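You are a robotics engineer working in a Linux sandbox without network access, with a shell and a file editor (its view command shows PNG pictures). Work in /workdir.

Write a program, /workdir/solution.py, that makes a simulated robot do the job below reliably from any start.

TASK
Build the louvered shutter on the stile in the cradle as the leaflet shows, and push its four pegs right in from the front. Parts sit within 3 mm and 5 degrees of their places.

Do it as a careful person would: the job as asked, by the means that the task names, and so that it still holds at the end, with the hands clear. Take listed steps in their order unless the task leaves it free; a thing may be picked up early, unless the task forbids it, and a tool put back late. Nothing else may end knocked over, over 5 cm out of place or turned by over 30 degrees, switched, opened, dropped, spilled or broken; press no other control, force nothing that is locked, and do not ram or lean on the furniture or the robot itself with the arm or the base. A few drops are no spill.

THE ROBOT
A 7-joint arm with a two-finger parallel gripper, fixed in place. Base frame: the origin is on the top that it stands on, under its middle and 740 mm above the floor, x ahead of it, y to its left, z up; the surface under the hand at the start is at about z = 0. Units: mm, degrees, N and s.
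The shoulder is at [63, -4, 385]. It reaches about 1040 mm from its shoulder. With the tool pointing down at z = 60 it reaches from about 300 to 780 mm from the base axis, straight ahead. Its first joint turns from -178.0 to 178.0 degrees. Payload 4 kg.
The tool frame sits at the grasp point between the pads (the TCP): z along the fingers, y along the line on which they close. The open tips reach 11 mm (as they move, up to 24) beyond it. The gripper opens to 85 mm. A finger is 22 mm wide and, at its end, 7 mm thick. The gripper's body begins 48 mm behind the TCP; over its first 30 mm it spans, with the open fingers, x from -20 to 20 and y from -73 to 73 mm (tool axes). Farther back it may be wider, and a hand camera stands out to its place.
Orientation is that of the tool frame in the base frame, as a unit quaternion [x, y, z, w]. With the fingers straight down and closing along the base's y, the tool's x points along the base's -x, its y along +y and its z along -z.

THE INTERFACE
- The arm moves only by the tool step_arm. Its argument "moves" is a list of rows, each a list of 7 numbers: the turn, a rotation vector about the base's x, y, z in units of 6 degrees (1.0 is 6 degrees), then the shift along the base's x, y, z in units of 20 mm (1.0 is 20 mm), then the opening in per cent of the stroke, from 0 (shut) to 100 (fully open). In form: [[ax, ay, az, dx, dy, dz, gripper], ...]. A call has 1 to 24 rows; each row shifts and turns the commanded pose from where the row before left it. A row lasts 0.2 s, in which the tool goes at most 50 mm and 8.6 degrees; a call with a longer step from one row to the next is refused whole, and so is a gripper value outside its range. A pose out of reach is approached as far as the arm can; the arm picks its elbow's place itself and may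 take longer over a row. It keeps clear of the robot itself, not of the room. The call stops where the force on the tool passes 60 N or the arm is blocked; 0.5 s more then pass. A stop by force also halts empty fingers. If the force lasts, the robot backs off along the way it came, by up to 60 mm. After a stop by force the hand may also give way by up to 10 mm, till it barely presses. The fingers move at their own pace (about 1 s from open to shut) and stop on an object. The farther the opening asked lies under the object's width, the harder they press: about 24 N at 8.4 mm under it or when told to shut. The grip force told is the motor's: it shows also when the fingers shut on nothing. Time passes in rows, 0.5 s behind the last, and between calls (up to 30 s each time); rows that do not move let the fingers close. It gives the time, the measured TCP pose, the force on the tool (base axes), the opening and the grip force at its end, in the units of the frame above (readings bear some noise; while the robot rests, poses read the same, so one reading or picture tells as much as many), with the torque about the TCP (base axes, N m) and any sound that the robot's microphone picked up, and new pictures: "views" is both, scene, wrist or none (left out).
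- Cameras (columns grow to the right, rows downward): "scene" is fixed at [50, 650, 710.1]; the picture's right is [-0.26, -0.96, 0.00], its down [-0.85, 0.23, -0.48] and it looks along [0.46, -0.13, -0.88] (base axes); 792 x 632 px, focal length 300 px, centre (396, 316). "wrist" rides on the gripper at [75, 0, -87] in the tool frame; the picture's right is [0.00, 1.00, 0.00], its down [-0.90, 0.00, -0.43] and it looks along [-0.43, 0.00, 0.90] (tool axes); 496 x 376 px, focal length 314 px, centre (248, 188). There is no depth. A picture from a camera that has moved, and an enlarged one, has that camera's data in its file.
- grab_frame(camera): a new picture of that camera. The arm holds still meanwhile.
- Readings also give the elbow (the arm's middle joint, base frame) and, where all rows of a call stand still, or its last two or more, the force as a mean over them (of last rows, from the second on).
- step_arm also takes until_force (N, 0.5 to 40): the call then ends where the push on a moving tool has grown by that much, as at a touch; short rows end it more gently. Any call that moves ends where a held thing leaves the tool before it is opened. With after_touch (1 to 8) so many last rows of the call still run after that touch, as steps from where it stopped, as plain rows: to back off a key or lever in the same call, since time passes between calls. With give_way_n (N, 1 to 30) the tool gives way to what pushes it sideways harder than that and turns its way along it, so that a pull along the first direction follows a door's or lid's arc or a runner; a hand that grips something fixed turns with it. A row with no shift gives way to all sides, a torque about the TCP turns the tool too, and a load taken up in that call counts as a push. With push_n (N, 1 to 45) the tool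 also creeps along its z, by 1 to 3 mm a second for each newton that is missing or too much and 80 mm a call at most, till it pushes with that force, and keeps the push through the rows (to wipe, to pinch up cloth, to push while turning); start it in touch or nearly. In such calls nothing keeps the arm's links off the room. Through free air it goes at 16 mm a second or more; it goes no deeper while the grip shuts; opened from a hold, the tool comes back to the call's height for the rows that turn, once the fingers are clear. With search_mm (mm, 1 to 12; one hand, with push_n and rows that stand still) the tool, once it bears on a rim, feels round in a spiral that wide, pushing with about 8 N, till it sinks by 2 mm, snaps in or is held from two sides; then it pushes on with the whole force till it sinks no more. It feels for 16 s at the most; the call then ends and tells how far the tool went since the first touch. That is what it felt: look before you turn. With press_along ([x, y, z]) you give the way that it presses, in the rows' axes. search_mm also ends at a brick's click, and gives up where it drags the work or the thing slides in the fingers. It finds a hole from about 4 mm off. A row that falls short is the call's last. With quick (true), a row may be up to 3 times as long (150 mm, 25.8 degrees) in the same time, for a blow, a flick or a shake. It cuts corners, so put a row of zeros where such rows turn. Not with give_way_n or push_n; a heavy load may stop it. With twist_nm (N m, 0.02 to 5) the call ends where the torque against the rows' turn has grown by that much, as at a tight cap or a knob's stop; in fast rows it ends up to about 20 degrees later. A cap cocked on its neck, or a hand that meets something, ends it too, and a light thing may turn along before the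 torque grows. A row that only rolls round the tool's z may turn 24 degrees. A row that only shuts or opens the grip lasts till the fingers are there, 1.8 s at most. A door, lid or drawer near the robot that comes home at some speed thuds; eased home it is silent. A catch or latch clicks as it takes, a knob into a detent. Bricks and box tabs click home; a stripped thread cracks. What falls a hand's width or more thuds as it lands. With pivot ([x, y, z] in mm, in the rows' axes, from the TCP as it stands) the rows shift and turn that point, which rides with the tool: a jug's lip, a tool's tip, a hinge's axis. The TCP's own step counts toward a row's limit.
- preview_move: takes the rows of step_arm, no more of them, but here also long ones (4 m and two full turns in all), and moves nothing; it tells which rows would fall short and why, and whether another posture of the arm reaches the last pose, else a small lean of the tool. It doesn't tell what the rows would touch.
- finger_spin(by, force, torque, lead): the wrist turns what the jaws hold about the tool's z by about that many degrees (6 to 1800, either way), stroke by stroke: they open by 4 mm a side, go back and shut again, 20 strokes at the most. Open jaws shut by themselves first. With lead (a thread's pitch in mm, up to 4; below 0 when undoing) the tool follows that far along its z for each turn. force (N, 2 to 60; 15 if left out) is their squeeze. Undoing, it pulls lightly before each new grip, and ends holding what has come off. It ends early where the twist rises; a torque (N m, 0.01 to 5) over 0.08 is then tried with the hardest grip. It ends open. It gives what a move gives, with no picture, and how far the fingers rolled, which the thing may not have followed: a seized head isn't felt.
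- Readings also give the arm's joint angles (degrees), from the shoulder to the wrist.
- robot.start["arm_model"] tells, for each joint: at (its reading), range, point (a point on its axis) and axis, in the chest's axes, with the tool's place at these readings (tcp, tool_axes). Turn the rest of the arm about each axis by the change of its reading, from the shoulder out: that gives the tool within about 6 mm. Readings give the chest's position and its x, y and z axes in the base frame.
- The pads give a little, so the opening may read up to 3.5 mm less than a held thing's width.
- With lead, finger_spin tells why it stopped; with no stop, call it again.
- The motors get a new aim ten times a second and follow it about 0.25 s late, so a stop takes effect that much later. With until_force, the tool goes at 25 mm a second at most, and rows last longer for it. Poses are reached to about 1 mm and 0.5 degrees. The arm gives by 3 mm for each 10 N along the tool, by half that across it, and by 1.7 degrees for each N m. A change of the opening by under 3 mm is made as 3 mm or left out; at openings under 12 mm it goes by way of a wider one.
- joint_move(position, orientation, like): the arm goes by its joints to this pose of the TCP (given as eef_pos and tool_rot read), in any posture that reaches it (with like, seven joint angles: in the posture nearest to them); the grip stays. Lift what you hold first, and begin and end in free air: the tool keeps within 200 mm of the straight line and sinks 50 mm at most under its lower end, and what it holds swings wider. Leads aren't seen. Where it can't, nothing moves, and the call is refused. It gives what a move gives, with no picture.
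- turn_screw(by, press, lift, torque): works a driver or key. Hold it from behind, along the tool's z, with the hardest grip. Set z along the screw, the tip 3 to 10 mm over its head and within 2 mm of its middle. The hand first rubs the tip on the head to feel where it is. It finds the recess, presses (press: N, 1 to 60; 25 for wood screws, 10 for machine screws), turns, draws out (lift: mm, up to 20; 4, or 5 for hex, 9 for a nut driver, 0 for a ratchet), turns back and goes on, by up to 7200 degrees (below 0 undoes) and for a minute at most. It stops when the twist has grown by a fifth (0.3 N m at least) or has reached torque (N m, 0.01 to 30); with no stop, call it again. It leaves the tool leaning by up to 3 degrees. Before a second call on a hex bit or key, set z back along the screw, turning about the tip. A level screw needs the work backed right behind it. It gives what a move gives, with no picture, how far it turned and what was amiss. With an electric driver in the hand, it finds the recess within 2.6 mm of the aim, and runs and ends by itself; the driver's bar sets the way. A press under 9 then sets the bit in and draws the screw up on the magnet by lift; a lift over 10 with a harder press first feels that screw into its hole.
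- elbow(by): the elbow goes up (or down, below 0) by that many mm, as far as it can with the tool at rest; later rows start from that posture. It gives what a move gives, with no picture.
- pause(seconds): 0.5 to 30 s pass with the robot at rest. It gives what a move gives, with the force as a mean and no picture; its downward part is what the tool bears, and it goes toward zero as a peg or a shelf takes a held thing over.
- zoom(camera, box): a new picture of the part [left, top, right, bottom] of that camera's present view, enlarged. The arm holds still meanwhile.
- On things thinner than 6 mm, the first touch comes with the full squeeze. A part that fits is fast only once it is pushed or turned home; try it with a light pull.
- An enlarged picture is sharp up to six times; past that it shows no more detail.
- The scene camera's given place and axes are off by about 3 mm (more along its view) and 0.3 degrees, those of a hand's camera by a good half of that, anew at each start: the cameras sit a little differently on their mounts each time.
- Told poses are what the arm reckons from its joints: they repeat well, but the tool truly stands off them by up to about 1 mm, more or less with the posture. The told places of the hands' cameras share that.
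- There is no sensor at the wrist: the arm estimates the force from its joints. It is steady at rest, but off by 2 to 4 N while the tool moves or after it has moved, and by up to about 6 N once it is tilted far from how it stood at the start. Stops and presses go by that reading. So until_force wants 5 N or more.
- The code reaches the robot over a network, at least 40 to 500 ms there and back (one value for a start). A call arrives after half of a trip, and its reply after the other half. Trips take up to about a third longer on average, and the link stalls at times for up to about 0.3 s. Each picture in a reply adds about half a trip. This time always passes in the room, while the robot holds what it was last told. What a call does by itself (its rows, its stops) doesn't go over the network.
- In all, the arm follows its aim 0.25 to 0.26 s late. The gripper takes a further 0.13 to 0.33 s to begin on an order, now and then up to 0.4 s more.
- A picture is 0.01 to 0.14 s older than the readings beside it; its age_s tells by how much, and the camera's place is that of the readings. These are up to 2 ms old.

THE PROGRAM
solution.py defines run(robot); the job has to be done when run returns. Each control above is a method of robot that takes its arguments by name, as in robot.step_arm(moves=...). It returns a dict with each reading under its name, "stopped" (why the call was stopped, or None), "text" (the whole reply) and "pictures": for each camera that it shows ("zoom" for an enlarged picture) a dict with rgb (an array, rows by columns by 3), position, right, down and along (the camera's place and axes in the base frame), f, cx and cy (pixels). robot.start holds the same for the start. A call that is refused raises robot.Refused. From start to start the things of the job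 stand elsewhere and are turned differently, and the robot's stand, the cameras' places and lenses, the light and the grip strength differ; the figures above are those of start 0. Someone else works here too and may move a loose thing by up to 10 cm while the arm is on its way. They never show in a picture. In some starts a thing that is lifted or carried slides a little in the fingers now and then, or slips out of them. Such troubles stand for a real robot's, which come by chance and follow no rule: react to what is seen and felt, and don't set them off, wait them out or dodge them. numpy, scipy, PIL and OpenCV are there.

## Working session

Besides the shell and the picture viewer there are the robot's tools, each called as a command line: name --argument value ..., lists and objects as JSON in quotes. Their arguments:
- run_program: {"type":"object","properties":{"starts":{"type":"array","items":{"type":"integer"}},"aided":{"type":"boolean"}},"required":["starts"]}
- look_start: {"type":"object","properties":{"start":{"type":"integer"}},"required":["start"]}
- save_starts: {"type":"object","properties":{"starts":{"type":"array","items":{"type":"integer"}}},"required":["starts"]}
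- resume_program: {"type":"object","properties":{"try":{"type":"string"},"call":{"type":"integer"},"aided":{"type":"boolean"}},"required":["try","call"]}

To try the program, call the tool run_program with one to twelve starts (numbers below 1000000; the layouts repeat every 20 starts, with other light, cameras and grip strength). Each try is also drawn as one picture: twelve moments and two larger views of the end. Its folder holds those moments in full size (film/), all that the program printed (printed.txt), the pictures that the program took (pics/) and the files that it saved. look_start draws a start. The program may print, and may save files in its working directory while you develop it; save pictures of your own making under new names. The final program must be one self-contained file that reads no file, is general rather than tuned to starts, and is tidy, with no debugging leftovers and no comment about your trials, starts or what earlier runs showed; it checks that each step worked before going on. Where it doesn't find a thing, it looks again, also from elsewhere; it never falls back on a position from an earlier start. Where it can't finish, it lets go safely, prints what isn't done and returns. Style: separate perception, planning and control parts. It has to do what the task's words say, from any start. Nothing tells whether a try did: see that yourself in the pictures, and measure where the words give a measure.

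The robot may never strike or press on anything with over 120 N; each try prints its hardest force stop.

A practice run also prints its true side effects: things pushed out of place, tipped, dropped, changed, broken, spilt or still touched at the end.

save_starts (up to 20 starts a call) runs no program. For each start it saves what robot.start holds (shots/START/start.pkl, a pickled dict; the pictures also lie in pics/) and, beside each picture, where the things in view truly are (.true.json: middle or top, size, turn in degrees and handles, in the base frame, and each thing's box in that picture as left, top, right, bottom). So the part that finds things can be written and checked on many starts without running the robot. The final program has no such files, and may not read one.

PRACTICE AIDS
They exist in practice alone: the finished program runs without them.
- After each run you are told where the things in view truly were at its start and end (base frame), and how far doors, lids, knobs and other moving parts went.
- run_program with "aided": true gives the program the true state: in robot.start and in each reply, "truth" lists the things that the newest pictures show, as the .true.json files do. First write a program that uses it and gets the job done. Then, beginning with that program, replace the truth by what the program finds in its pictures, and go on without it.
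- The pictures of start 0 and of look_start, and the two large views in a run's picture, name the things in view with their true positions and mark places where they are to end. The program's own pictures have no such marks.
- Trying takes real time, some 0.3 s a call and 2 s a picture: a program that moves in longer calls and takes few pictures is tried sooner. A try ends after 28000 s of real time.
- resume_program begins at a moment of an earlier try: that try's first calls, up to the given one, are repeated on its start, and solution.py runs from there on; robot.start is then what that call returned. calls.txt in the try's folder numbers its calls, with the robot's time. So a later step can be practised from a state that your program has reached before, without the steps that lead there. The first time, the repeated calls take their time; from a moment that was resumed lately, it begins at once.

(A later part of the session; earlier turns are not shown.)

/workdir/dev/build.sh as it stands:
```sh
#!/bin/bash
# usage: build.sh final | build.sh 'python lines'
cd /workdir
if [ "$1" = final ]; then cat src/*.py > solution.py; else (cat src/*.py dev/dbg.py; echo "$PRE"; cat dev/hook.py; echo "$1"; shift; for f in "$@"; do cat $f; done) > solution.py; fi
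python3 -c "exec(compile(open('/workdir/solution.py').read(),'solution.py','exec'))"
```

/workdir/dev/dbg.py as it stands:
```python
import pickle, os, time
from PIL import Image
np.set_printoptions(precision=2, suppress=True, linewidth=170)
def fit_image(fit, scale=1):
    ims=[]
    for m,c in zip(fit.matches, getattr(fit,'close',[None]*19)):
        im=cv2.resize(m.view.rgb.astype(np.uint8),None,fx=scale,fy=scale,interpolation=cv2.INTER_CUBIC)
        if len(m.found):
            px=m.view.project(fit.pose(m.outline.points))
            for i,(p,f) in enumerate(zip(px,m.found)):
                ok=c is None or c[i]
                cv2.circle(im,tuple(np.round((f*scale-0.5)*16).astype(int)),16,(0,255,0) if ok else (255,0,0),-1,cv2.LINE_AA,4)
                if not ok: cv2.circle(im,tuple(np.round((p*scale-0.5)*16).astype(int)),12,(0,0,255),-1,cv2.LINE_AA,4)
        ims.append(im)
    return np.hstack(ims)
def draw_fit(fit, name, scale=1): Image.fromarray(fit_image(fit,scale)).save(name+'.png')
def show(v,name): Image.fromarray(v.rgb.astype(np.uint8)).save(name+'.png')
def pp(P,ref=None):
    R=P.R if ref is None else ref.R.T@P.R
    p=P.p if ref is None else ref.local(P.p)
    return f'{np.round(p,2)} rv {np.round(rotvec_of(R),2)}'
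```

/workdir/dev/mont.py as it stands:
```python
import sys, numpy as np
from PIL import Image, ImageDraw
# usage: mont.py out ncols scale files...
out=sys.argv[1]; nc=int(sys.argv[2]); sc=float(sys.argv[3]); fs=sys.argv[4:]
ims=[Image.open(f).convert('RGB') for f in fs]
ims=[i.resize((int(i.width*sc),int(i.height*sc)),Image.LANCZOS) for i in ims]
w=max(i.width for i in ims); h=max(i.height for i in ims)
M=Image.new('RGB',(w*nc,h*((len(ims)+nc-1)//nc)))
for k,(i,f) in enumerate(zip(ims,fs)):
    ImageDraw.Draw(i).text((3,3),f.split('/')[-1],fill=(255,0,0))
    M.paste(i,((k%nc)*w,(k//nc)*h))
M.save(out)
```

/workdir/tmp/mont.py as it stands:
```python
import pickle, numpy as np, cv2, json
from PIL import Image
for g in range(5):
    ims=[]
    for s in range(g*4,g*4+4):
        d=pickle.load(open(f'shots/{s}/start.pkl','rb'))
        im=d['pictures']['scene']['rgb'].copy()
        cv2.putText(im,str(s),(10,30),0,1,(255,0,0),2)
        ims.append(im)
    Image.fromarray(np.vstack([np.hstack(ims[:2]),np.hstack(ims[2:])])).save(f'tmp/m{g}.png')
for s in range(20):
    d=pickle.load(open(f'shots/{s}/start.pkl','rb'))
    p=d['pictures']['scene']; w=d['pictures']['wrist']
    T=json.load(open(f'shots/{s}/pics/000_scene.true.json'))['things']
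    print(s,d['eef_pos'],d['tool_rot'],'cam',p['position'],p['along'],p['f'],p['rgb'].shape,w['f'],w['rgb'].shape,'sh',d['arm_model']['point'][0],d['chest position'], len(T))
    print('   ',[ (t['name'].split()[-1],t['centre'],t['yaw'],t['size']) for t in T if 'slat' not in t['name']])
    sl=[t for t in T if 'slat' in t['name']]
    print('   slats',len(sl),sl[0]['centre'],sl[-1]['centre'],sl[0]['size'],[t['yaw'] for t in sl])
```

```bash
cd /workdir; cat src/n_look.py; cat dev/hook.py
```

```text
class Lookout:
    """Takes the hand camera about and keeps the world up to date."""

    OVERVIEW = ((-380, -90), (400, -30), (200, 150), (0, -100))
    SECOND_OVERVIEW = ((-200, 120), (-200, -170), (250, -150), (420, 120), (0, 150))
    UNKNOWN = Solid.box((-2000, 2000), (-2000, 2000), (0, 300))

    def __init__(self, arm):
        self.arm, self.planner, self.world = arm, arm.planner, arm.planner.world
        self.table = None

    def look_at(self, points, distance, enlarged=False, **options):
        """A list with a view of the points, or an empty one if the arm can't get to see them."""
        arm, points = self.arm, np.atleast_2d(points)
        for pose in self.planner.viewpoints(points, distance, arm.joints, arm.STROKE, **options)[:3]:
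            try:
                arm.travel(pose, arm.STROKE if arm.held is None else None)
            except Setback:
                continue
            view = arm.view(points if enlarged else None)
            if arm.held is not None:
                view.clear *= view.free_of(arm.carried.solid.grown(3))
            return [view]
        return []

    def overview(self, places):
        """Views from high up of places on the table, given in the lower stile's frame."""
        return [view for x, y in places for view in self.look_at(self.world.stile([x, y, -36]), 560)]

    def view_ends(self, part):
        """Close views of a long part's two ends."""
        return [view for end in (-1, 1) for view in self.look_at(part.pose(end * part.kind.half[0] * EX), 240)]

    def view_flank(self, part):
        """A slanting view across a long part."""
        across = bearing(part.pose.x) + 90 - bearing(self.planner.kinematics.outward(part.pose.p))
        return self.look_at(part.pose.p, 260, yaws=across + np.array([0, 25, -25, 180, 155, 205]), leans=(58, -18))

    def find_cradle(self):
        """Looks round until the lower stile is seen, and returns that view."""
        foot = self.planner.kinematics.shoulder * [1, 1, 0]
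        for angle in (30, -10, 70, -50, 110):
            centre = foot + 350 * heading(angle)
            for view in self.look_at(centre, 560):
                self.world.stile = find_lower_stile(view, centre, foot)
                if self.world.stile is not None:
                    return view
        raise Setback("the cradle is not to be seen")

    def first_survey(self):
        """Finds the cradle and the leaflet, calibrates the camera on the lower stile, and finds the parts."""
        arm, world = self.arm, self.world
        world.fixtures["leaflet"] = self.UNKNOWN
        views = [self.find_cradle(), *self.overview(self.OVERVIEW)]
        self.table = np.median([table_colour(view) for view in views], axis=0)
        leaflet = find_leaflet(views, self.table, world.stile)
        if leaflet is None:
            views += self.overview(self.SECOND_OVERVIEW)
            leaflet = find_leaflet(views, self.table, world.stile)
        world.fixtures["leaflet"] = Solid() if leaflet is None else LEAFLET.at(leaflet)
        close = [view for yaw in (0, -80, 80)
                 for view in self.look_at(world.stile(18 * EZ), 300, yaws=(yaw, yaw - 15, yaw + 15))]
        arm.mount, world.stile = calibrate(views + close, world.stile)
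        world.fixtures["cradle"] = CRADLE.at(world.stile)
        world.built = [Part(LOWER_STILE, world.stile)]
        for view in views:
            view.remount(arm.mount)
        self._find_lying(views)
        if self.missing():
            self._find_lying(views + self.overview(self.SECOND_OVERVIEW))
        world.mark_table()
        for kind in self.missing():
            self._search(kind, views, [])

    def survey(self):
        """Finds all loose parts anew, and looks closely for those that are not where they were."""
        world = self.world
        former, views = world.loose, []
        for places in (self.OVERVIEW, self.SECOND_OVERVIEW):
            views += self.overview(places)
            self._find_lying(views)
            found = world.loose
            world.loose = [part for part in former if any(part.lies_like(other.pose, 8) for other in found)]
            for kind in self.missing():
                self._search(kind, views, [part.pose.p for part in found + former if part.kind is kind])
            former = world.loose
            if not self.missing():
                return

    def examine(self, kind, spot):
        """Looks at a spot from three sides for a part, however it lies. True if there is one."""
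        world, views = self.world, []
        points = spot * [1, 1, 0] + [[x, y, 25] for x in (-30, 30) for y in (-30, 30)]
        for _ in range(3):
            views += self.look_at(points, 240 + 0.6 * kind.length, unlike=[view.camera.p for view in views])
        part = len(views) > 1 and find_stray(views, kind, self.table, spot, world.lookalikes(kind), world.solid())
        if not part:
            return False
        world.loose.append(part)
        if kind is UPPER_STILE and part.side % 2:
            part.pose = right_way_round(self.view_flank(part), part, world.solid(part))
        return True

    def confirms(self, part):
        """Whether a part that was just built in is seen in its place, from here or else from above."""
        others = self.world.solid(part)
        return (is_in_place([self.arm.view()], part, others)
                or is_in_place(self.look_at(part.pose(part.kind.skin), 300), part, others))

    def fallen_slats(self):
        """The slats that were built in, but that two looks from the front show to be out of their slots."""
        stile, slats = self.world.stile, self.world.built_of(SLAT)
        front = bearing(-stile.y) - bearing(self.planner.kinematics.outward(stile.p))
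        for yaws in (10, 20, 0), (-10, 30):
            views = self.look_at(stile(110 * EZ), 400, yaws=front + np.array(yaws), leans=(-15, -25)) if slats else []
            slats = [slat for slat in slats if views and wood_share(views[0], slat, self.table) < 0.5]
        return slats

    def measure_peg(self, stile, mortise):
        """How far the peg in a hole of this stile is seen to stand out."""
        seat, others = peg_seat(stile, mortise), self.world.solid(self.world.peg_in(stile, mortise), stile)
        points = seat([[x, y, 9] for x in (-25, -8, 6) for y in (-9, 9)] + [[40, y, 20] for y in (-30, 30)])
        return peg_gap(self.look_at(points, 240, enlarged=True), seat, stile, others)

    def missing(self):
        return [kind for kind in (UPPER_STILE, RAIL, SLAT, PEG) if self.world.missing(kind, self.arm.held) > 0]

    def _find_lying(self, views):
        """Finds anew the loose parts that lie in the usual ways."""
        world = self.world
        hidden = world.shutter() + STAND + world.fixtures["leaflet"]
        world.loose = []
        for kind in self.missing():
            world.loose += find_parts(views, kind, world.missing(kind, self.arm.held), self.table,
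                                      world.stile(-30 * EY), world.solid(), hidden)

    def _search(self, kind, views, likely):
        """Examines the likely places, then those where the views show something unexplained or a part was last seen."""
        world, tried = self.world, []
        near = world.last_seen.get(kind, world.stile.p)
        while kind in self.missing() and len(tried) < 4:
            known = world.lookalikes(kind)
            spots = [(0.3, near)] + stray_spots(views, kind, self.table, world.stile(-30 * EY), known, world.overhang)
            spots.sort(key=lambda spot: np.linalg.norm((spot[1] - near)[:2]) / 800 - spot[0]
                       + max(0, world.overhang(spot[1])) / 200)
            spots = [spot for spot in likely + [spot for _, spot in spots]
                     if known.distance(spot[None])[0] > -1 and self.planner.kinematics.faces(spot)
                     and all(np.linalg.norm(spot - other) > 70 for other in tried)]
            if not spots:
                return
            if not self.examine(kind, spots[0]):
                tried.append(spots[0])
            likely = [spot for spot in likely if spot is not spots[0]]


# ---- development hooks: logging, checkpoints
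import traceback
KINDS={k.name:k for k in (UPPER_STILE,RAIL,SLAT,PEG,LOWER_STILE)}
class Proxy:
    def __init__(s,r,n=0): s.r=r; s.start=r.start; s.n=n; s.t=r.start['time']; s.last=None; s.Refused=r.Refused
    def __getattr__(s,name):
        f=getattr(s.r,name)
        def g(**k):
            s.n+=1
            try: out=f(**k)
            except s.r.Refused as e: log('REFUSED',name,str(e)[:200]); raise
            if name=='joint_move' and (VERB or np.abs(np.array(out['joint angles'])-k['like']).max()>12): log('jm',np.round(k['like']),np.round(out['joint angles']))
            pass; s.t=out.get('time',s.t) or s.t; s.last=out
            if name=='elbow': log('ELBOW',k,out['joint angles'],out['eef_pos'])
            if name in('grab_frame','zoom'): s.lastpic=s.n
            if out.get('stopped'): log('STOP',out['stopped'][:150],'F',out.get('ft_force'))
            for line in out.get('text','').split('\n'):
                if 'sound' in line.lower() or 'heard' in line.lower(): log('SOUND',line[:200])
            return out
        return g
PX=None; B=None; LOGF=None
def log(*a):
    global LOGF
    if LOGF is None: LOGF=open('log.txt','w')
    print('[%d %.0f]'%(PX.n,PX.t),*a,file=LOGF,flush=True)
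def wrap(cls,name,after):
    f=getattr(cls,name) if cls else globals()[name]
    def g(*a,**k):
        r=f(*a,**k); after(r,*a,**k); return r
    setattr(cls,name,g) if cls else globals().__setitem__(name,g)
def logfit(tag):
    def after(fit,views,*a,**k):
        if len(views)>3 and tag=='lying': return
        guess={'lying':lambda:a[1],'held':lambda:a[1]@a[0].pose,'built':lambda:a[0].pose}[tag]()
        kind=a[0] if tag=='lying' else a[0].kind
        log('fit',tag,kind.name,pp(fit.pose,guess),'sup %.2f end %.2f n %d'%(fit.support,fit.end_support,fit.count))
        try: Image.fromarray(fit_image(fit)).save('f%03d_%s_%s.jpg'%(PX.n,tag,kind.name.split()[0]),quality=88)
        except Exception as e: log('draw',e)
    return after
if 'NOHOOK' not in globals():
    wrap(None,'fit_lying',logfit('lying')); wrap(None,'fit_held',logfit('held')); wrap(None,'fit_placed',logfit('built'))
    wrap(Arm,'feel',lambda r,s,goal,*a,**k: log('feel',round(r,1),'err',(s.pose.p-goal.p).round(1),'F',s.force,'T',s.reading['wrist_torque']))
    wrap(Arm,'travel',lambda r,s,goal,*a,**k: log('travel',goal.p.round(),'err',(s.pose.p-goal.p).round(1),'q',s.joints.round().astype(int)) if np.linalg.norm(s.pose.p-goal.p)>1.5 or VERB else None)
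    wrap(Arm,'set_opening',lambda r,s,o: log('opening',round(o,1),'->',r,'grip',s.reading['grip_force']))
    wrap(None,'find_stray',lambda r,views,kind,table,spot,*a: log('stray',kind.name,spot.round(),len(views),r and (pp(r.pose),r.pose.x.round(2),r.pose.z.round(2))))
    wrap(None,'right_way_round',lambda r,views,part,ob: log('flank',len(views),r.z.round(1),[(round(f.support,2),f.count) for f in (Fit(views,part.kind,r@quarter_turns(c),(1,2,2,2,1,1),obstacles=ob) for c in (0,2))]))
    wrap(Lookout,'survey',lambda r,s: log('survey',[(p.kind.name,p.pose.p.round().tolist()) for p in s.world.loose if p.stray],'missing',[k.name for k in s.missing()]))
    wrap(Lookout,'measure_peg',lambda r,s,*a: log('gap',round(r,1)))
    wrap(None,'is_in_place',lambda r,*a: r or log('NOT IN PLACE'))
    _pg=peg_gap
    def peg_gap(views,seat,stile,ob):
        S=lambda x:(x.centres,x.halves,x.axes)
        pickle.dump(dict(views=[(v.rgb.astype(np.uint8),P2(v.camera),v.f,v.centre,v.clear.astype(np.uint8)) for v in views],kind=stile.kind.name,table=P2(seat),spot=P2(stile.pose),known=S(ob),ground=S(ob)),open('gap%d.pkl'%PX.n,'wb'))
        return _pg(views,seat,stile,ob)
    wrap(Builder,'poke_peg',lambda r,s,*a: log('poke',round(r,1)))
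    wrap(Builder,'pinch_peg',lambda r,s,*a: log('pinch',round(r,1)))
    wrap(Builder,'lower_stile',lambda r,s,*a: log('lower_stile',round(r,1)))
    wrap(Handling,'drag',lambda r,s,p: log('dragplan',p.kind.name,r and (r[0].p.round(),r[0].z.round(2),np.round(r[1]))))
    wrap(Handling,'turn_over',lambda r,s,p: log('turnplan',p.kind.name,p.side,r and pp(r[1])))
    _init=Trip.__init__
    def _trip(s,planner,start,joints,goal,opening,held):
        global TRIP
        TRIP=(P2(start),joints,P2(goal),opening); _init(s,planner,start,joints,goal,opening,held)
    Trip.__init__=_trip
    def _chk(r,s,seat):
        part=s.world.built[-1]
        if part.kind is not PEG: log('check'); fit_placed([s.arm.view()],part,s.world.solid(part))
    if 'CHECK' in globals(): wrap(Builder,'let_go',_chk)
    _fs=find_stray
    def find_stray(views,kind,table,spot,known,ground):
        S=lambda x:(x.centres,x.halves,x.axes)
        pickle.dump(dict(views=[(v.rgb.astype(np.uint8),P2(v.camera),v.f,v.centre,v.clear.astype(np.uint8)) for v in views],kind=kind.name,table=table,spot=spot,known=S(known),ground=S(ground)),open('stray%d.pkl'%PX.n,'wb'))
        return _fs(views,kind,table,spot,known,ground)
TRIP=None
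VERB=False
def P2(p): return None if p is None else (p.p,p.R)
def dump(b,name):
    w,a=b.world,b.arm
    parts=lambda L:[(p.kind.name,P2(p.pose)) for p in L]
    strays=[p.stray for p in w.loose]
    d=dict(n=PX.n,trip=TRIP,strays=strays,fix={k:(v.centres,v.halves,v.axes) for k,v in w.fixtures.items()},loose=parts(w.loose),built=parts(w.built),stile=P2(w.stile),outline=w.table_outline,
      aim=P2(a.aim),opening=a.opening,mount=P2(a.mount),held=parts([a.held]) if a.held else None,hw=a.held_width,grip=a.grip and (P2(a.grip.pose),P2(a.grip.closed),a.grip.width,a.grip.opening),table=b.lookout.table,
      start={k:v for k,v in START.items() if k!='pictures'}|{'pictures':{'wrist':START['pictures']['wrist']}})
    pickle.dump(d,open('ck_%s.pkl'%name.replace(' ',''),'wb'))
def restore(robot,path):
    global START
    d=pickle.load(open(path,'rb')); now=robot.start; START=robot.start=d['start']; robot.n=d['n']
    b=Builder(robot); w,a=b.world,b.arm; parts=lambda L:[Part(KINDS[n],Pose(*p)) for n,p in L]
    w.fixtures={k:Solid(*v) for k,v in d['fix'].items() if k!='table'}; w.loose=parts(d['loose']); w.built=parts(d['built']); w.stile=Pose(*d['stile']); w.table_outline=d['outline']
    a.aim=Pose(*d['aim']); a.opening=d['opening']; a.mount=Pose(*d['mount']); a.held=parts(d['held'])[0] if d['held'] else None; a.held_width=d['hw']; b.lookout.table=d['table']
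    for p,f in zip(w.loose,d.get('strays',[])): p.stray=f
    a.reading=now if 'eef_pos' in now and 'joint angles' in now else robot.pause(seconds=0.5)
    return b
RESUME=None; UNTIL=None; AFTER=None
_print=print
def print(*a,**k):
    _print(*a,**k)
    if 'file' not in k and PX is not None:
        log('PRINT',*a)
        if B is not None and B.world.built: dump(B,'fail%d'%PX.n)
def run(robot):
    global PX,B,START
    PX=robot=Proxy(robot); START=robot.start
    B=builder=restore(robot,RESUME[0]) if RESUME else Builder(robot)
    steps=builder.steps(); names=[n for n,_ in steps]
    try:
        for name,step in steps[names.index(RESUME[1]) if RESUME else 0:names.index(UNTIL) if UNTIL else None]:
            log('=====',name)
            if builder.world.stile is not None: dump(builder,name)
            if not builder.attempt(name,step): print('FAILED at',name); break
        else:
            dump(builder,'end')
            if AFTER: AFTER(builder)
        if not UNTIL: builder.withdraw()
    except Exception: print(traceback.format_exc())
    print('calls',PX.n,'time',PX.t)

if 'NOHOOK' not in globals():
    _ws=wood_share
    def wood_share(view,slat,table):
        r=_ws(view,slat,table); log('wood',round(float(r),2),'seen',int(view.shows(slat.pose(np.linspace(-62,-12,21)[:,None]*EX)).sum())); return r
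```

```bash
cd /workdir; dev/build.sh 'pass'; sed -n 112,124p tmp/dry_a.txt | cut -c1-200; echo; sed -n 208,226p tmp/dry_b.txt | cut -c1-200; grep -n "LAYOUT" tmp/dry_a.txt tmp/dry_b.txt
```

```text
  take slat p[-80   0  10] z[ 0.9  0.  -0.4] c2.2
  drop slat side 0 at [-312. -129.  -13.] x [ 0.99 -0.1  -0.01] z1.00 r448
 * slat 1: the slat slipped out of the fingers
  take slat p[-63   0  16] z[ 0.  0. -1.] c1.9
 = slat 2
  drop slat side 0 at [-304. -212.  -23.] x [-0.57  0.82  0.12] z0.99 r529
 * slat 2: the slat slipped out of the fingers
  ! unreachable row [503.   6. 232.] [   9.   68.    8.   47.    3.  113. -120.]
  take slat p[-63   0  16] z[ 0.  0. -1.] c0.6
  drop slat side 0 at [-174.  -92.  -15.] x [-0.07 -1.    0.  ] z1.00 r416
 * slat 2: the slat slipped out of the fingers
  take slat p[-29   0  18] z[-0.3  0.  -0.9] c1.5
 = slat 4

  take slat p[-33   0  16] z[ 0.  0. -1.] c0.5
 = slat 6
  drop slat side 0 at [ 103. -105.  -20.] x [0.25 0.97 0.07] z1.00 r555
 * slat 6: the slat slipped out of the fingers
  take slat p[-33   0  16] z[ 0.  0. -1.] c0.5
 = slat 8
  drop slat side 0 at [-279. -109.  -21.] x [ 0.47 -0.89 -0.  ] z1.00 r425
 * slat 8: the slat slipped out of the fingers
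  take slat p[-64   0  10] z[ 0.9  0.  -0.4] c2.1
  ! unreachable row [385. -94. 185.] [ -39.   59.   45.  143.  -84.  101. -164.]
 * slat 8: the arm fell short of its goal
  take slat p[-64   0  10] z[ 0.9  0.  -0.4] c3.1
  drop slat side 0 at [-302.  -97.  -23.] x [ 0.31 -0.94  0.13] z0.99 r415
 * slat 8: the slat slipped out of the fingers
  ! unreachable row [364. -72. 136.] [ -75.   76.    0.  143.  -97.   63. -137.]
  take slat p[-64   0  10] z[ 0.9  0.  -0.4] c2.0
 = slat 9
  drop slat side 0 at [ 113. -180.  -21.] x [-0.21  0.98  0.  ] z1.00 r620
 * slat 9: the slat slipped out of the fingers
tmp/dry_a.txt:1:LAYOUT 12 OK 66s 834
tmp/dry_a.txt:54:LAYOUT 0 OK 40s 589
tmp/dry_a.txt:81:LAYOUT 1 OK 41s 590
tmp/dry_a.txt:108:LAYOUT 2 OK 46s 680
tmp/dry_a.txt:151:LAYOUT 3 OK 42s 665
tmp/dry_a.txt:194:LAYOUT 4 OK 58s 716
tmp/dry_a.txt:237:LAYOUT 5 OK 73s 758
tmp/dry_a.txt:287:LAYOUT 6 OK 75s 767
tmp/dry_a.txt:333:LAYOUT 7 OK 62s 553
tmp/dry_a.txt:356:LAYOUT 8 OK 72s 693
tmp/dry_b.txt:1:LAYOUT 16 OK 54s 776
tmp/dry_b.txt:54:LAYOUT 9 OK 41s 618
tmp/dry_b.txt:88:LAYOUT 10 OK 42s 607
tmp/dry_b.txt:115:LAYOUT 11 OK 65s 807
tmp/dry_b.txt:176:LAYOUT 13 OK 63s 837
tmp/dry_b.txt:240:LAYOUT 14 OK 65s 653
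tmp/dry_b.txt:271:LAYOUT 15 OK 58s 641
tmp/dry_b.txt:309:LAYOUT 17 OK 79s 765
tmp/dry_b.txt:367:LAYOUT 18 OK 58s 542
```

run_program --starts '[61,62,63,64,65,66,67,76]'

```text
start 61: the program ran to its end; ended at 1109 s after 549 calls; force stops 0; side effects: none; picture: runs/039_start61/film.png
truly, at the start (base frame, mm): upper shutter stile middle [10.0, -273.0, 18.0], turned 128.0 degrees; tenoned shutter rail middle [694.0, 165.0, 15.0], turned 40.0 degrees; tenoned shutter rail middle [751.0, 242.0, 15.0], turned 53.0 degrees; louver slat middle [227.0, -310.0, 15.0], turned 45.0 degrees; louver slat middle [269.0, -239.0, 15.0], turned 46.0 degrees; louver slat middle [317.0, -204.0, 15.0], turned 45.0 degrees; louver slat middle [340.0, -149.0, 15.0], turned 45.0 degrees; louver slat middle [411.0, -132.0, 15.0], turned 43.0 degrees; louver slat middle [448.0, -83.0, 15.0], turned 45.0 degrees; louver slat middle [479.0, -32.0, 15.0], turned 46.0 degrees; louver slat middle [540.0, -1.0, 15.0], turned 42.0 degrees; louver slat middle [572.0, 47.0, 15.0], turned 42.0 degrees; louver slat middle [641.0, 107.0, 15.0], turned 51.0 degrees; square walnut peg middle [548.0, 203.0, 8.0], turned -145.0 degrees; square walnut peg middle [547.0, 300.0, 8.0], turned 25.0 degrees; square walnut peg middle [605.0, 267.0, 8.0], turned 39.0 degrees
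truly, at the end (base frame, mm): upper shutter stile middle [336.0, 32.0, 196.0], turned -135.0 degrees; tenoned shutter rail middle [457.0, 154.0, 116.0], turned 45.0 degrees; tenoned shutter rail middle [215.0, -89.0, 116.0], turned 45.0 degrees; louver slat middle [244.0, -60.0, 116.0], turned -100.0 degrees; louver slat middle [265.0, -40.0, 116.0], turned -100.0 degrees; louver slat middle [285.0, -19.0, 116.0], turned -100.0 degrees; louver slat middle [306.0, 1.0, 116.0], turned -100.0 degrees; louver slat middle [326.0, 22.0, 116.0], turned -100.0 degrees; louver slat middle [347.0, 43.0, 116.0], turned -100.0 degrees; louver slat middle [428.0, 125.0, 116.0], turned 80.0 degrees; louver slat middle [367.0, 63.0, 116.0], turned -100.0 degrees; louver slat middle [388.0, 84.0, 116.0], turned -100.0 degrees; louver slat middle [408.0, 104.0, 116.0], turned -100.0 degrees; square walnut peg middle [222.0, -97.0, 195.0], turned 45.0 degrees; square walnut peg middle [465.0, 147.0, 37.0], turned 45.0 degrees; square walnut peg middle [222.0, -97.0, 37.0], turned 45.0 degrees
calls 549 time 1108.7

start 62: the program ran to its end; ended at 1210 s after 564 calls; force stops 0; side effects: none; picture: runs/039_start62/film.png
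truly, at the start (base frame, mm): upper shutter stile middle [245.0, -169.0, 18.0], turned -174.0 degrees; tenoned shutter rail middle [474.0, 578.0, 15.0], turned 86.0 degrees; tenoned shutter rail middle [436.0, 670.0, 15.0], turned 91.0 degrees; louver slat middle [400.0, -75.0, 12.0], turned 100.0 degrees; louver slat middle [470.0, -8.0, 15.0], turned 89.0 degrees; louver slat middle [489.0, 86.0, 15.0], turned 90.0 degrees; louver slat middle [470.0, 144.0, 15.0], turned 89.0 degrees; louver slat middle [478.0, 201.0, 15.0], turned 90.0 degrees; louver slat middle [479.0, 262.0, 15.0], turned 96.0 degrees; louver slat middle [483.0, 328.0, 15.0], turned 89.0 degrees; louver slat middle [476.0, 384.0, 15.0], turned 87.0 degrees; louver slat middle [484.0, 446.0, 15.0], turned 88.0 degrees; louver slat middle [475.0, 514.0, 15.0], turned 88.0 degrees; square walnut peg middle [270.0, 517.0, 8.0], turned 134.0 degrees; square walnut peg middle [357.0, 519.0, 8.0], turned 71.0 degrees; square walnut peg middle [234.0, 576.0, 8.0], turned 66.0 degrees
truly, at the end (base frame, mm): upper shutter stile middle [315.0, 260.0, 196.0], turned -90.0 degrees; tenoned shutter rail middle [315.0, 431.0, 116.0], turned 90.0 degrees; tenoned shutter rail middle [315.0, 87.0, 116.0], turned 90.0 degrees; louver slat middle [315.0, 158.0, 116.0], turned -55.0 degrees; louver slat middle [315.0, 129.0, 116.0], turned -55.0 degrees; louver slat middle [315.0, 187.0, 116.0], turned -55.0 degrees; louver slat middle [315.0, 216.0, 116.0], turned -55.0 degrees; louver slat middle [315.0, 245.0, 116.0], turned -55.0 degrees; louver slat middle [315.0, 274.0, 116.0], turned -55.0 degrees; louver slat middle [315.0, 303.0, 116.0], turned -55.0 degrees; louver slat middle [315.0, 332.0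, 116.0], turned -55.0 degrees; louver slat middle [315.0, 361.0, 116.0], turned -55.0 degrees; louver slat middle [315.0, 390.0, 116.0], turned -55.0 degrees; square walnut peg middle [325.0, 88.0, 37.0], turned 91.0 degrees; square walnut peg middle [325.0, 432.0, 37.0], turned 90.0 degrees; square walnut peg middle [325.0, 88.0, 195.0], turned 90.0 degrees
calls 564 time 1209.4

start 63: the program ran to its end; ended at 658 s after 330 calls; force stops 0; side effects: shutter slat5 is still touched; picture: runs/039_start63/film.png
truly, at the start (base frame, mm): upper shutter stile middle [178.0, -327.0, 18.0], turned 125.0 degrees; tenoned shutter rail middle [766.0, 123.0, 15.0], turned 53.0 degrees; tenoned shutter rail middle [856.0, 204.0, 15.0], turned 37.0 degrees; louver slat middle [323.0, -341.0, 15.0], turned 40.0 degrees; louver slat middle [331.0, -231.0, 12.0], turned 39.0 degrees; louver slat middle [435.0, -255.0, 15.0], turned 44.0 degrees; louver slat middle [466.0, -182.0, 15.0], turned 46.0 degrees; louver slat middle [508.0, -154.0, 15.0], turned 44.0 degrees; louver slat middle [536.0, -110.0, 15.0], turned 45.0 degrees; louver slat middle [593.0, -77.0, 15.0], turned 37.0 degrees; louver slat middle [637.0, -24.0, 15.0], turned 49.0 degrees; louver slat middle [690.0, 7.0, 15.0], turned 48.0 degrees; louver slat middle [706.0, 68.0, 15.0], turned 43.0 degrees; square walnut peg middle [635.0, 197.0, 8.0], turned 51.0 degrees; square walnut peg middle [580.0, 289.0, 8.0], turned 87.0 degrees; square walnut peg middle [649.0, 326.0, 8.0], turned 45.0 degrees
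truly, at the end (base frame, mm): upper shutter stile middle [169.0, -337.0, 18.0], turned 119.0 degrees; tenoned shutter rail middle [320.0, -125.0, 116.0], turned 45.0 degrees; tenoned shutter rail middle [563.0, 118.0, 116.0], turned 45.0 degrees; louver slat middle [353.0, -97.0, 116.0], turned -100.0 degrees; louver slat middle [391.0, -42.0, 119.0], turned -100.0 degrees; louver slat middle [374.0, -76.0, 116.0], turned -100.0 degrees; louver slat middle [415.0, -35.0, 116.0], turned -100.0 degrees; louver slat middle [435.0, -14.0, 116.0], turned -100.0 degrees; louver slat middle [486.0, -70.0, 371.0], turned -99.0 degrees; louver slat middle [593.0, -77.0, 15.0], turned 37.0 degrees; louver slat middle [637.0, -24.0, 15.0], turned 49.0 degrees; louver slat middle [690.0, 7.0, 15.0], turned 48.0 degrees; louver slat middle [706.0, 68.0, 15.0], turned 43.0 degrees; square walnut peg middle [635.0, 197.0, 8.0], turned 51.0 degrees; square walnut peg middle [580.0, 289.0, 8.0], turned 87.0 degrees; square walnut peg middle [649.0, 326.0, 8.0], turned 45.0 degrees
slat 6: the slat slipped out of the fingers
slat 6: the slat has shifted in the fingers
slat 6: the upper stile is not where it was
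slat 6: no place to lay the slat down
slat 6: no place to lay the slat down
slat 6: no place to lay the slat down
slat 6: no place to lay the slat down
slat 6: no place to lay the slat down
slat 6: no place to lay the slat down
slat 6: no place to lay the slat down
FAILED at slat 6
letting go: no place to lay the slat down
calls 330 time 658.0

start 64: the program ran to its end; ended at 1131 s after 617 calls; force stops 0; side effects: none; picture: runs/039_start64/film.png
truly, at the start (base frame, mm): upper shutter stile middle [286.0, -146.0, 18.0], turned 170.0 degrees; tenoned shutter rail middle [458.0, 602.0, 15.0], turned 102.0 degrees; tenoned shutter rail middle [477.0, 691.0, 15.0], turned 87.0 degrees; louver slat middle [396.0, -47.0, 12.0], turned 87.0 degrees; louver slat middle [479.0, 20.0, 15.0], turned 100.0 degrees; louver slat middle [468.0, 80.0, 15.0], turned 90.0 degrees; louver slat middle [490.0, 144.0, 15.0], turned 94.0 degrees; louver slat middle [476.0, 203.0, 15.0], turned 90.0 degrees; louver slat middle [488.0, 252.0, 15.0], turned 89.0 degrees; louver slat middle [476.0, 324.0, 15.0], turned 85.0 degrees; louver slat middle [468.0, 380.0, 15.0], turned 90.0 degrees; louver slat middle [467.0, 435.0, 15.0], turned 90.0 degrees; louver slat middle [472.0, 498.0, 15.0], turned 91.0 degrees; square walnut peg middle [226.0, 433.0, 8.0], turned -69.0 degrees; square walnut peg middle [339.0, 493.0, 8.0], turned 99.0 degrees; square walnut peg middle [235.0, 631.0, 8.0], turned 113.0 degrees
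truly, at the end (base frame, mm): upper shutter stile middle [314.0, 260.0, 196.0], turned -90.0 degrees; tenoned shutter rail middle [314.0, 88.0, 116.0], turned 90.0 degrees; tenoned shutter rail middle [315.0, 432.0, 116.0], turned 90.0 degrees; louver slat middle [315.0, 129.0, 116.0], turned -55.0 degrees; louver slat middle [314.0, 188.0, 116.0], turned -55.0 degrees; louver slat middle [315.0, 216.0, 116.0], turned -55.0 degrees; louver slat middle [315.0, 158.0, 116.0], turned -55.0 degrees; louver slat middle [315.0, 361.0, 116.0], turned -55.0 degrees; louver slat middle [315.0, 390.0, 116.0], turned -55.0 degrees; louver slat middle [315.0, 245.0, 116.0], turned -55.0 degrees; louver slat middle [315.0, 274.0, 116.0], turned -55.0 degrees; louver slat middle [315.0, 303.0, 116.0], turned -55.0 degrees; louver slat middle [315.0, 333.0, 116.0], turned -55.0 degrees; square walnut peg middle [325.0, 88.0, 195.0], turned 90.0 degrees; square walnut peg middle [325.0, 431.0, 195.0], turned 90.0 degrees; square walnut peg middle [325.0, 432.0, 37.0], turned 90.0 degrees
calls 617 time 1130.9

start 65: the program ran to its end; ended at 1396 s after 707 calls; force stops 0; side effects: none; picture: runs/039_start65/film.png
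truly, at the start (base frame, mm): upper shutter stile middle [-1.0, -242.0, 18.0], turned 142.0 degrees; tenoned shutter rail middle [660.0, 146.0, 15.0], turned 41.0 degrees; tenoned shutter rail middle [745.0, 235.0, 15.0], turned 13.0 degrees; louver slat middle [216.0, -334.0, 13.0], turned 59.0 degrees; louver slat middle [237.0, -254.0, 15.0], turned 45.0 degrees; louver slat middle [306.0, -228.0, 15.0], turned 39.0 degrees; louver slat middle [347.0, -144.0, 15.0], turned 47.0 degrees; louver slat middle [399.0, -118.0, 15.0], turned 42.0 degrees; louver slat middle [429.0, -68.0, 15.0], turned 45.0 degrees; louver slat middle [474.0, -31.0, 15.0], turned 44.0 degrees; louver slat middle [538.0, -14.0, 15.0], turned 44.0 degrees; louver slat middle [578.0, 49.0, 15.0], turned 51.0 degrees; louver slat middle [614.0, 93.0, 15.0], turned 44.0 degrees; square walnut peg middle [401.0, 242.0, 8.0], turned 69.0 degrees; square walnut peg middle [425.0, 282.0, 8.0], turned 38.0 degrees; square walnut peg middle [521.0, 220.0, 8.0], turned 67.0 degrees
truly, at the end (base frame, mm): upper shutter stile middle [336.0, 32.0, 196.0], turned -135.0 degrees; tenoned shutter rail middle [214.0, -89.0, 116.0], turned 45.0 degrees; tenoned shutter rail middle [457.0, 154.0, 116.0], turned 45.0 degrees; louver slat middle [244.0, -60.0, 116.0], turned -100.0 degrees; louver slat middle [264.0, -40.0, 116.0], turned -100.0 degrees; louver slat middle [285.0, -19.0, 116.0], turned -100.0 degrees; louver slat middle [305.0, 1.0, 116.0], turned -100.0 degrees; louver slat middle [326.0, 22.0, 116.0], turned -100.0 degrees; louver slat middle [346.0, 42.0, 116.0], turned -100.0 degrees; louver slat middle [387.0, 83.0, 116.0], turned 80.0 degrees; louver slat middle [367.0,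 63.0, 116.0], turned -100.0 degrees; louver slat middle [428.0, 124.0, 116.0], turned -100.0 degrees; louver slat middle [408.0, 104.0, 116.0], turned 80.0 degrees; square walnut peg middle [465.0, 147.0, 195.0], turned 45.0 degrees; square walnut peg middle [222.0, -97.0, 195.0], turned 45.0 degrees; square walnut peg middle [221.0, -97.0, 37.0], turned 45.0 degrees
rail 1: the rail slipped out of the fingers
slat 7: the slat slipped out of the fingers
slat 9: the slat slipped out of the fingers
calls 707 time 1395.3

start 66: the program ran to its end; ended at 1179 s after 647 calls; force stops 0; side effects: none; picture: runs/039_start66/film.png
truly, at the start (base frame, mm): upper shutter stile middle [42.0, -305.0, 18.0], turned 135.0 degrees; tenoned shutter rail middle [760.0, 96.0, 15.0], turned 49.0 degrees; tenoned shutter rail middle [825.0, 172.0, 15.0], turned 53.0 degrees; louver slat middle [247.0, -385.0, 3.0], turned 43.0 degrees; louver slat middle [236.0, -288.0, 10.0], turned 44.0 degrees; louver slat middle [376.0, -293.0, 15.0], turned 45.0 degrees; louver slat middle [414.0, -243.0, 15.0], turned 41.0 degrees; louver slat middle [468.0, -175.0, 15.0], turned 42.0 degrees; louver slat middle [518.0, -143.0, 15.0], turned 47.0 degrees; louver slat middle [558.0, -100.0, 15.0], turned 46.0 degrees; louver slat middle [594.0, -51.0, 15.0], turned 50.0 degrees; louver slat middle [639.0, -12.0, 15.0], turned 43.0 degrees; louver slat middle [707.0, 39.0, 15.0], turned 57.0 degrees; square walnut peg middle [544.0, 196.0, 8.0], turned -115.0 degrees; square walnut peg middle [579.0, 251.0, 8.0], turned -87.0 degrees; square walnut peg middle [614.0, 197.0, 8.0], turned -120.0 degrees
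truly, at the end (base frame, mm): upper shutter stile middle [407.0, -39.0, 196.0], turned -135.0 degrees; tenoned shutter rail middle [528.0, 83.0, 116.0], turned 45.0 degrees; tenoned shutter rail middle [285.0, -160.0, 116.0], turned 45.0 degrees; louver slat middle [356.0, -90.0, 116.0], turned -100.0 degrees; louver slat middle [315.0, -131.0, 116.0], turned -100.0 degrees; louver slat middle [335.0, -110.0, 116.0], turned -100.0 degrees; louver slat middle [376.0, -69.0, 116.0], turned 80.0 degrees; louver slat middle [417.0, -28.0, 116.0], turned 80.0 degrees; louver slat middle [396.0, -49.0, 116.0], turned -100.0 degrees; louver slat middle [437.0, -7.0, 116.0], turned 80.0 degrees; louver slat middle [458.0, 13.0, 116.0], turned 80.0 degrees; louver slat middle [479.0, 33.0, 116.0], turned -100.0 degrees; louver slat middle [499.0, 54.0, 116.0], turned -100.0 degrees; square walnut peg middle [536.0, 76.0, 195.0], turned 45.0 degrees; square walnut peg middle [292.0, -168.0, 195.0], turned 45.0 degrees; square walnut peg middle [292.0, -167.0, 37.0], turned 45.0 degrees
slat 9: the slat slipped out of the fingers
calls 647 time 1179.1

start 67: the program ran to its end; ended at 1931 s after 912 calls; force stops 0; side effects: shutter peg3 on the floor; picture: runs/039_start67/film.png
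truly, at the start (base frame, mm): upper shutter stile middle [141.0, -212.0, 18.0], turned 159.0 degrees; tenoned shutter rail middle [273.0, 545.0, 15.0], turned 84.0 degrees; tenoned shutter rail middle [301.0, 649.0, 15.0], turned 85.0 degrees; louver slat middle [308.0, -90.0, 15.0], turned 93.0 degrees; louver slat middle [335.0, -30.0, 15.0], turned 84.0 degrees; louver slat middle [318.0, 30.0, 15.0], turned 90.0 degrees; louver slat middle [311.0, 100.0, 15.0], turned 90.0 degrees; louver slat middle [327.0, 153.0, 15.0], turned 88.0 degrees; louver slat middle [335.0, 219.0, 15.0], turned 90.0 degrees; louver slat middle [316.0, 269.0, 15.0], turned 91.0 degrees; louver slat middle [304.0, 322.0, 15.0], turned 86.0 degrees; louver slat middle [308.0, 387.0, 15.0], turned 94.0 degrees; louver slat middle [320.0, 462.0, 15.0], turned 83.0 degrees; square walnut peg middle [153.0, 473.0, 8.0], turned 103.0 degrees; square walnut peg middle [141.0, 539.0, 8.0], turned 87.0 degrees; square walnut peg middle [144.0, 607.0, 8.0], turned -40.0 degrees
truly, at the end (base frame, mm): upper shutter stile middle [165.0, 210.0, 196.0], turned -90.0 degrees; tenoned shutter rail middle [165.0, 38.0, 116.0], turned -90.0 degrees; tenoned shutter rail middle [165.0, 382.0, 116.0], turned 90.0 degrees; louver slat middle [165.0, 138.0, 116.0], turned -55.0 degrees; louver slat middle [165.0, 109.0, 116.0], turned 125.0 degrees; louver slat middle [165.0, 167.0, 116.0], turned 125.0 degrees; louver slat middle [165.0, 196.0, 116.0], turned -55.0 degrees; louver slat middle [165.0, 80.0, 116.0], turned -55.0 degrees; louver slat middle [165.0, 225.0, 116.0], turned 125.0 degrees; louver slat middle [165.0, 254.0, 116.0], turned -55.0 degrees; louver slat middle [165.0, 283.0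, 116.0], turned -55.0 degrees; louver slat middle [165.0, 312.0, 116.0], turned 125.0 degrees; louver slat middle [165.0, 341.0, 116.0], turned -55.0 degrees; square walnut peg middle [175.0, 38.0, 37.0], turned 90.0 degrees; square walnut peg middle [175.0, 382.0, 37.0], turned 90.0 degrees; square walnut peg middle [175.0, 38.0, 195.0], turned 90.0 degrees
rail 2: the rail is not where it was
peg 4: the peg slipped out of the fingers
peg 4: no way to take the peg
peg 4: no way to take the peg
peg 4: no way to take the peg
peg 4: no peg is to be seen
peg 4: no way to take the peg
peg 4: no peg is to be seen
peg 4: no way to take the peg
peg 4: no way to take the peg
peg 4: no peg is to be seen
FAILED at peg 4
calls 912 time 1931.2

start 76: the program ran to its end; ended at 1319 s after 643 calls; force stops 0; side effects: none; picture: runs/039_start76/film.png
truly, at the start (base frame, mm): upper shutter stile middle [306.0, -140.0, 18.0], turned 174.0 degrees; tenoned shutter rail middle [448.0, 572.0, 15.0], turned 90.0 degrees; tenoned shutter rail middle [456.0, 705.0, 15.0], turned 62.0 degrees; louver slat middle [460.0, -47.0, 15.0], turned 97.0 degrees; louver slat middle [459.0, 28.0, 15.0], turned 88.0 degrees; louver slat middle [456.0, 81.0, 15.0], turned 92.0 degrees; louver slat middle [468.0, 146.0, 15.0], turned 92.0 degrees; louver slat middle [450.0, 209.0, 15.0], turned 91.0 degrees; louver slat middle [447.0, 265.0, 15.0], turned 85.0 degrees; louver slat middle [465.0, 328.0, 15.0], turned 89.0 degrees; louver slat middle [455.0, 383.0, 15.0], turned 91.0 degrees; louver slat middle [473.0, 435.0, 15.0], turned 92.0 degrees; louver slat middle [477.0, 505.0, 15.0], turned 94.0 degrees; square walnut peg middle [296.0, 498.0, 8.0],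 turned 6.0 degrees; square walnut peg middle [355.0, 497.0, 8.0], turned 68.0 degrees; square walnut peg middle [314.0, 645.0, 8.0], turned 125.0 degrees
truly, at the end (base frame, mm): upper shutter stile middle [314.0, 261.0, 196.0], turned -90.0 degrees; tenoned shutter rail middle [314.0, 89.0, 116.0], turned 90.0 degrees; tenoned shutter rail middle [314.0, 433.0, 116.0], turned -90.0 degrees; louver slat middle [315.0, 130.0, 116.0], turned 125.0 degrees; louver slat middle [315.0, 275.0, 116.0], turned -55.0 degrees; louver slat middle [315.0, 304.0, 116.0], turned 125.0 degrees; louver slat middle [315.0, 159.0, 116.0], turned -55.0 degrees; louver slat middle [315.0, 188.0, 116.0], turned -55.0 degrees; louver slat middle [315.0, 217.0, 116.0], turned -55.0 degrees; louver slat middle [315.0, 246.0, 116.0], turned -55.0 degrees; louver slat middle [315.0, 333.0, 116.0], turned -55.0 degrees; louver slat middle [315.0, 362.0, 116.0], turned -55.0 degrees; louver slat middle [314.0, 391.0, 116.0], turned -55.0 degrees; square walnut peg middle [325.0, 89.0, 195.0], turned 90.0 degrees; square walnut peg middle [325.0, 433.0, 37.0], turned 90.0 degrees; square walnut peg middle [325.0, 88.0, 37.0], turned 90.0 degrees
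calls 643 time 1318.4
```

```bash
cd /workdir; awk '/===== slat 6/{p=1} p' runs/039_start63/log.txt | cut -c1-220 | head -90; ls runs/039_start63 | tail -40 | tr '\n' ' '
```

```text
[246 456] ===== slat 6
[249 462] fit lying slat [-0.35  0.16 -0.  ] rv [-0.   -0.   -0.05] sup 1.00 end 1.00 n 75
[250 464] feel -0.6 err [ 0.2 -0.4 -0.4] F [-1.  -2.1  0.1] T [0.28, -0.2, 0.17]
[251 466] opening 0 -> 32.0 grip 36.4
[252 467] STOP stopped in row 4: the held thing left the tool; the commanded pose is now the measured one F [-0.3, -1.4, 0.0]
[252 467] PRINT slat 6: the slat slipped out of the fingers
[254 468] REFUSED joint_move it found no way there; nothing moved
[262 482] jm [ -9.   0.  -0. 101.   0.  59.   0.] [  6.   0.  16. 101.   0.  59.   0.]
[269 508] fit lying slat [-0.21  0.14 -2.02] rv [12.22 -0.14 -0.13] sup 0.87 end 1.00 n 301
[269 508] stray slat [ 531. -108.   15.] 3 ('[ 530.68 -108.05   15.02] rv [ -0.     0.   -45.26]', array([ 0.7 , -0.71,  0.  ]), array([0., 0., 1.]))
[269 508] survey [('slat', [531.0, -108.0, 15.0])] missing []
[272 524] fit lying slat [ 0.48 -0.29 -0.  ] rv [ 0.    0.   -0.02] sup 1.00 end 1.00 n 123
[273 527] feel 0.1 err [ 0.   0.4 -0.3] F [0.  0.  1.5] T [0.04, 0.02, 0.01]
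[274 528] opening 0 -> 32.0 grip 36.4
[280 535] fit held slat [-1.4   1.3   0.15] rv [ 0.12  0.38 -0.3 ] sup 0.97 end 0.93 n 58
[280 535] fit built upper stile [ 0.87 -0.9  -0.58] rv [0.   0.   0.05] sup 0.96 end 1.00 n 54
[282 538] feel -0.1 err [ 0.4 -0.1  0.1] F [ 0.4 -0.8  2.9] T [0.09, -0.03, 0.15]
[283 539] opening 40.0 -> 40.3 grip 0.1
[288 554] fit lying slat [-1.54 -0.27  0.  ] rv [0.   0.   0.13] sup 0.98 end 0.93 n 120
[289 556] feel 0.4 err [ 0.4 -0.4  0.1] F [ 0.1 -0.5  1.2] T [-0.34, -0.06, 0.35]
[290 558] opening 0 -> 32.0 grip 37.1
[296 570] fit held slat [-19.31  -0.22 -21.98] rv [-0.15 26.82 -0.09] sup 0.43 end 0.72 n 36
[296 570] PRINT slat 6: the slat has shifted in the fingers
[301 583] fit held slat [ -1.13   0.81 -36.51] rv [ 0.13 29.54  0.3 ] sup 0.99 end 1.00 n 87
[301 583] fit built upper stile [-0.91 -1.71  0.3 ] rv [ 0.    0.   -0.02] sup 0.04 end 0.07 n 6
[301 583] PRINT slat 6: the upper stile is not where it was
[313 602] jm [ -9.   0.  -0. 101.   0.  59.   0.] [  4.  -0.  14. 102.   0.  58.   0.]
[316 617] REFUSED joint_move it found no way there; nothing moved
[326 637] fit lying upper stile [ 1.07 -0.47  0.52] rv [-1.    0.4   0.11] sup 0.60 end 0.21 n 255
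[326 637] stray upper stile [ 167. -337.   18.] 3 ('[ 213.97 -420.64   18.  ] rv [  0.     0.   -60.74]', array([ 0.49, -0.87,  0.  ]), array([0., 0., 1.]))
[326 637] survey [('upper stile', [214.0, -421.0, 18.0])] missing []
[326 637] PRINT slat 6: no place to lay the slat down
[326 637] PRINT slat 6: no place to lay the slat down
[326 637] PRINT slat 6: no place to lay the slat down
[326 637] PRINT slat 6: no place to lay the slat down
[326 637] PRINT slat 6: no place to lay the slat down
[326 637] PRINT slat 6: no place to lay the slat down
[326 637] PRINT slat 6: no place to lay the slat down
[326 637] PRINT FAILED at slat 6
[326 637] PRINT letting go: no place to lay the slat down
[329 654] jm [ -9.   0.  -0. 101.   0.  59.   0.] [-28.   1. -18. 101.   0.  58.   0.]
[330 658] PRINT calls 330 time 658.0
f136_held_slat.jpg f145_lying_slat.jpg f152_built_upper.jpg f152_held_slat.jpg f160_lying_slat.jpg f168_held_slat.jpg f170_built_lower.jpg f170_held_slat.jpg f179_lying_slat.jpg f187_built_upper.jpg f187_held_slat.jpg f195_lying_slat.jpg f203_held_slat.jpg f205_built_lower.jpg f205_held_slat.jpg f214_lying_slat.jpg f222_built_upper.jpg f222_held_slat.jpg f230_lying_slat.jpg f238_held_slat.jpg f240_built_lower.jpg f240_held_slat.jpg f249_lying_slat.jpg f269_lying_slat.jpg f272_lying_slat.jpg f280_built_upper.jpg f280_held_slat.jpg f288_lying_slat.jpg f296_held_slat.jpg f301_built_upper.jpg f301_held_slat.jpg f326_lying_upper.jpg film film.png log.txt pics printed.txt solution.py stray269.pkl stray326.pkl 
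```

View /workdir/runs/039_start63/film.png

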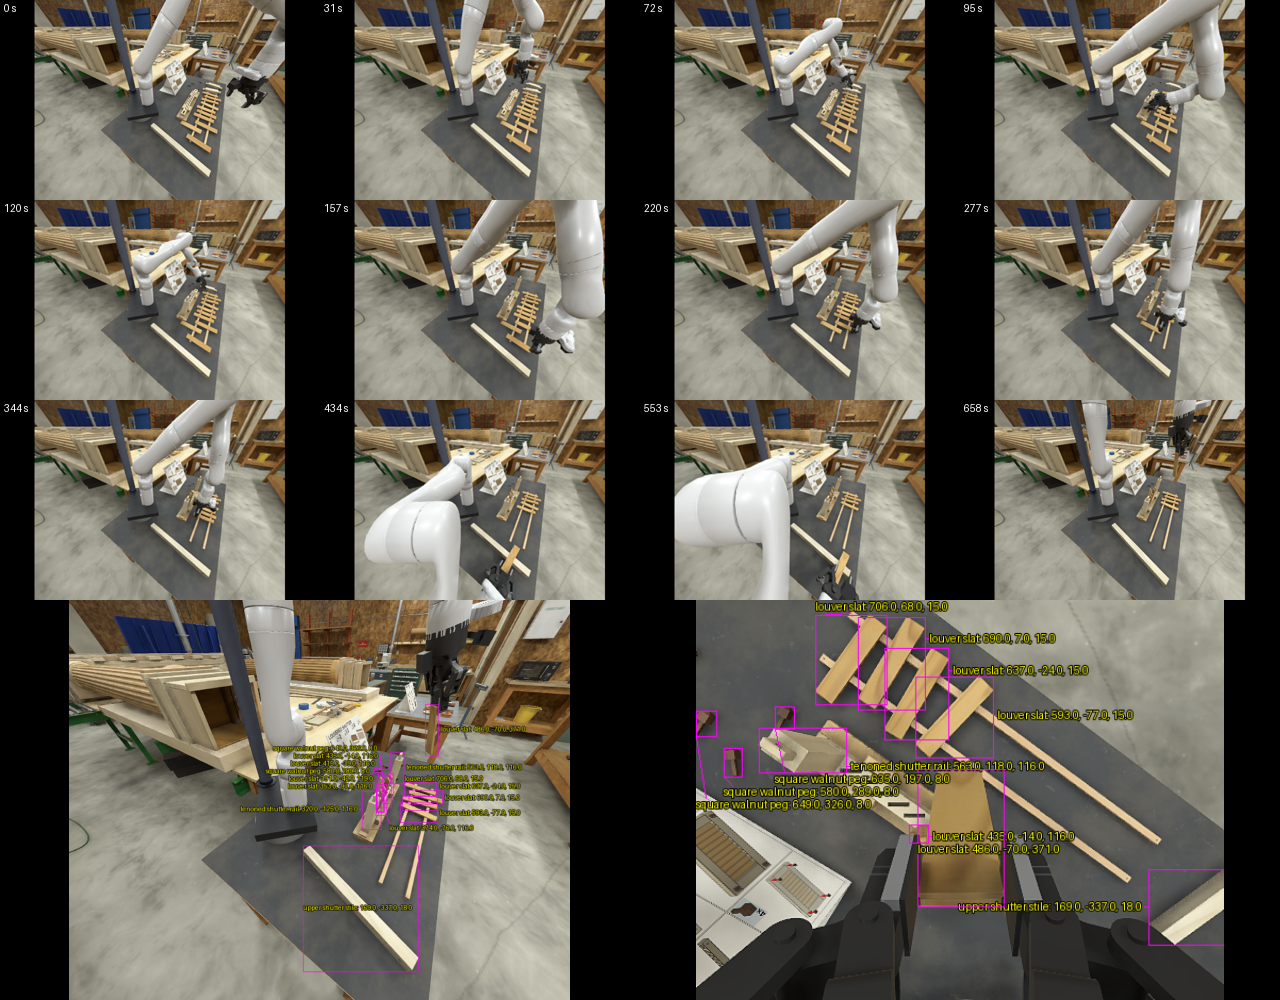

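```bash
cd /workdir/runs/039_start63; python3 ../../dev/mont.py ../../tmp/m.png 3 1 f280_built_upper.jpg f288_lying_slat.jpg f296_held_slat.jpg f301_held_slat.jpg f326_lying_upper.jpg f240_built_lower.jpg; cat calls.txt | sed -n 284,304p | cut -c1-200
```

```text
284 553.2 s joint_move
285 554.2 s step_arm
286 554.2 s grab_frame
287 556.5 s step_arm
288 557.8 s step_arm
289 559.0 s step_arm
290 560.5 s step_arm
291 563.4 s joint_move
292 569.4 s joint_move
293 570.1 s step_arm
294 570.2 s grab_frame
295 572.5 s step_arm
296 579.4 s joint_move
297 582.4 s joint_move
298 583.4 s step_arm
299 583.5 s grab_frame
300 584.9 s step_arm
301 587.3 s joint_move
302 589.2 s joint_move
303 589.3 s grab_frame
304 591.4 s joint_move
```

View /workdir/tmp/m.png

```text
read_image /workdir/tmp/m.png failed: ret.returncode=1, ret.stderr=b'convert: the picture is 4464x752 pixels; each side may be at most 4096\n'
```

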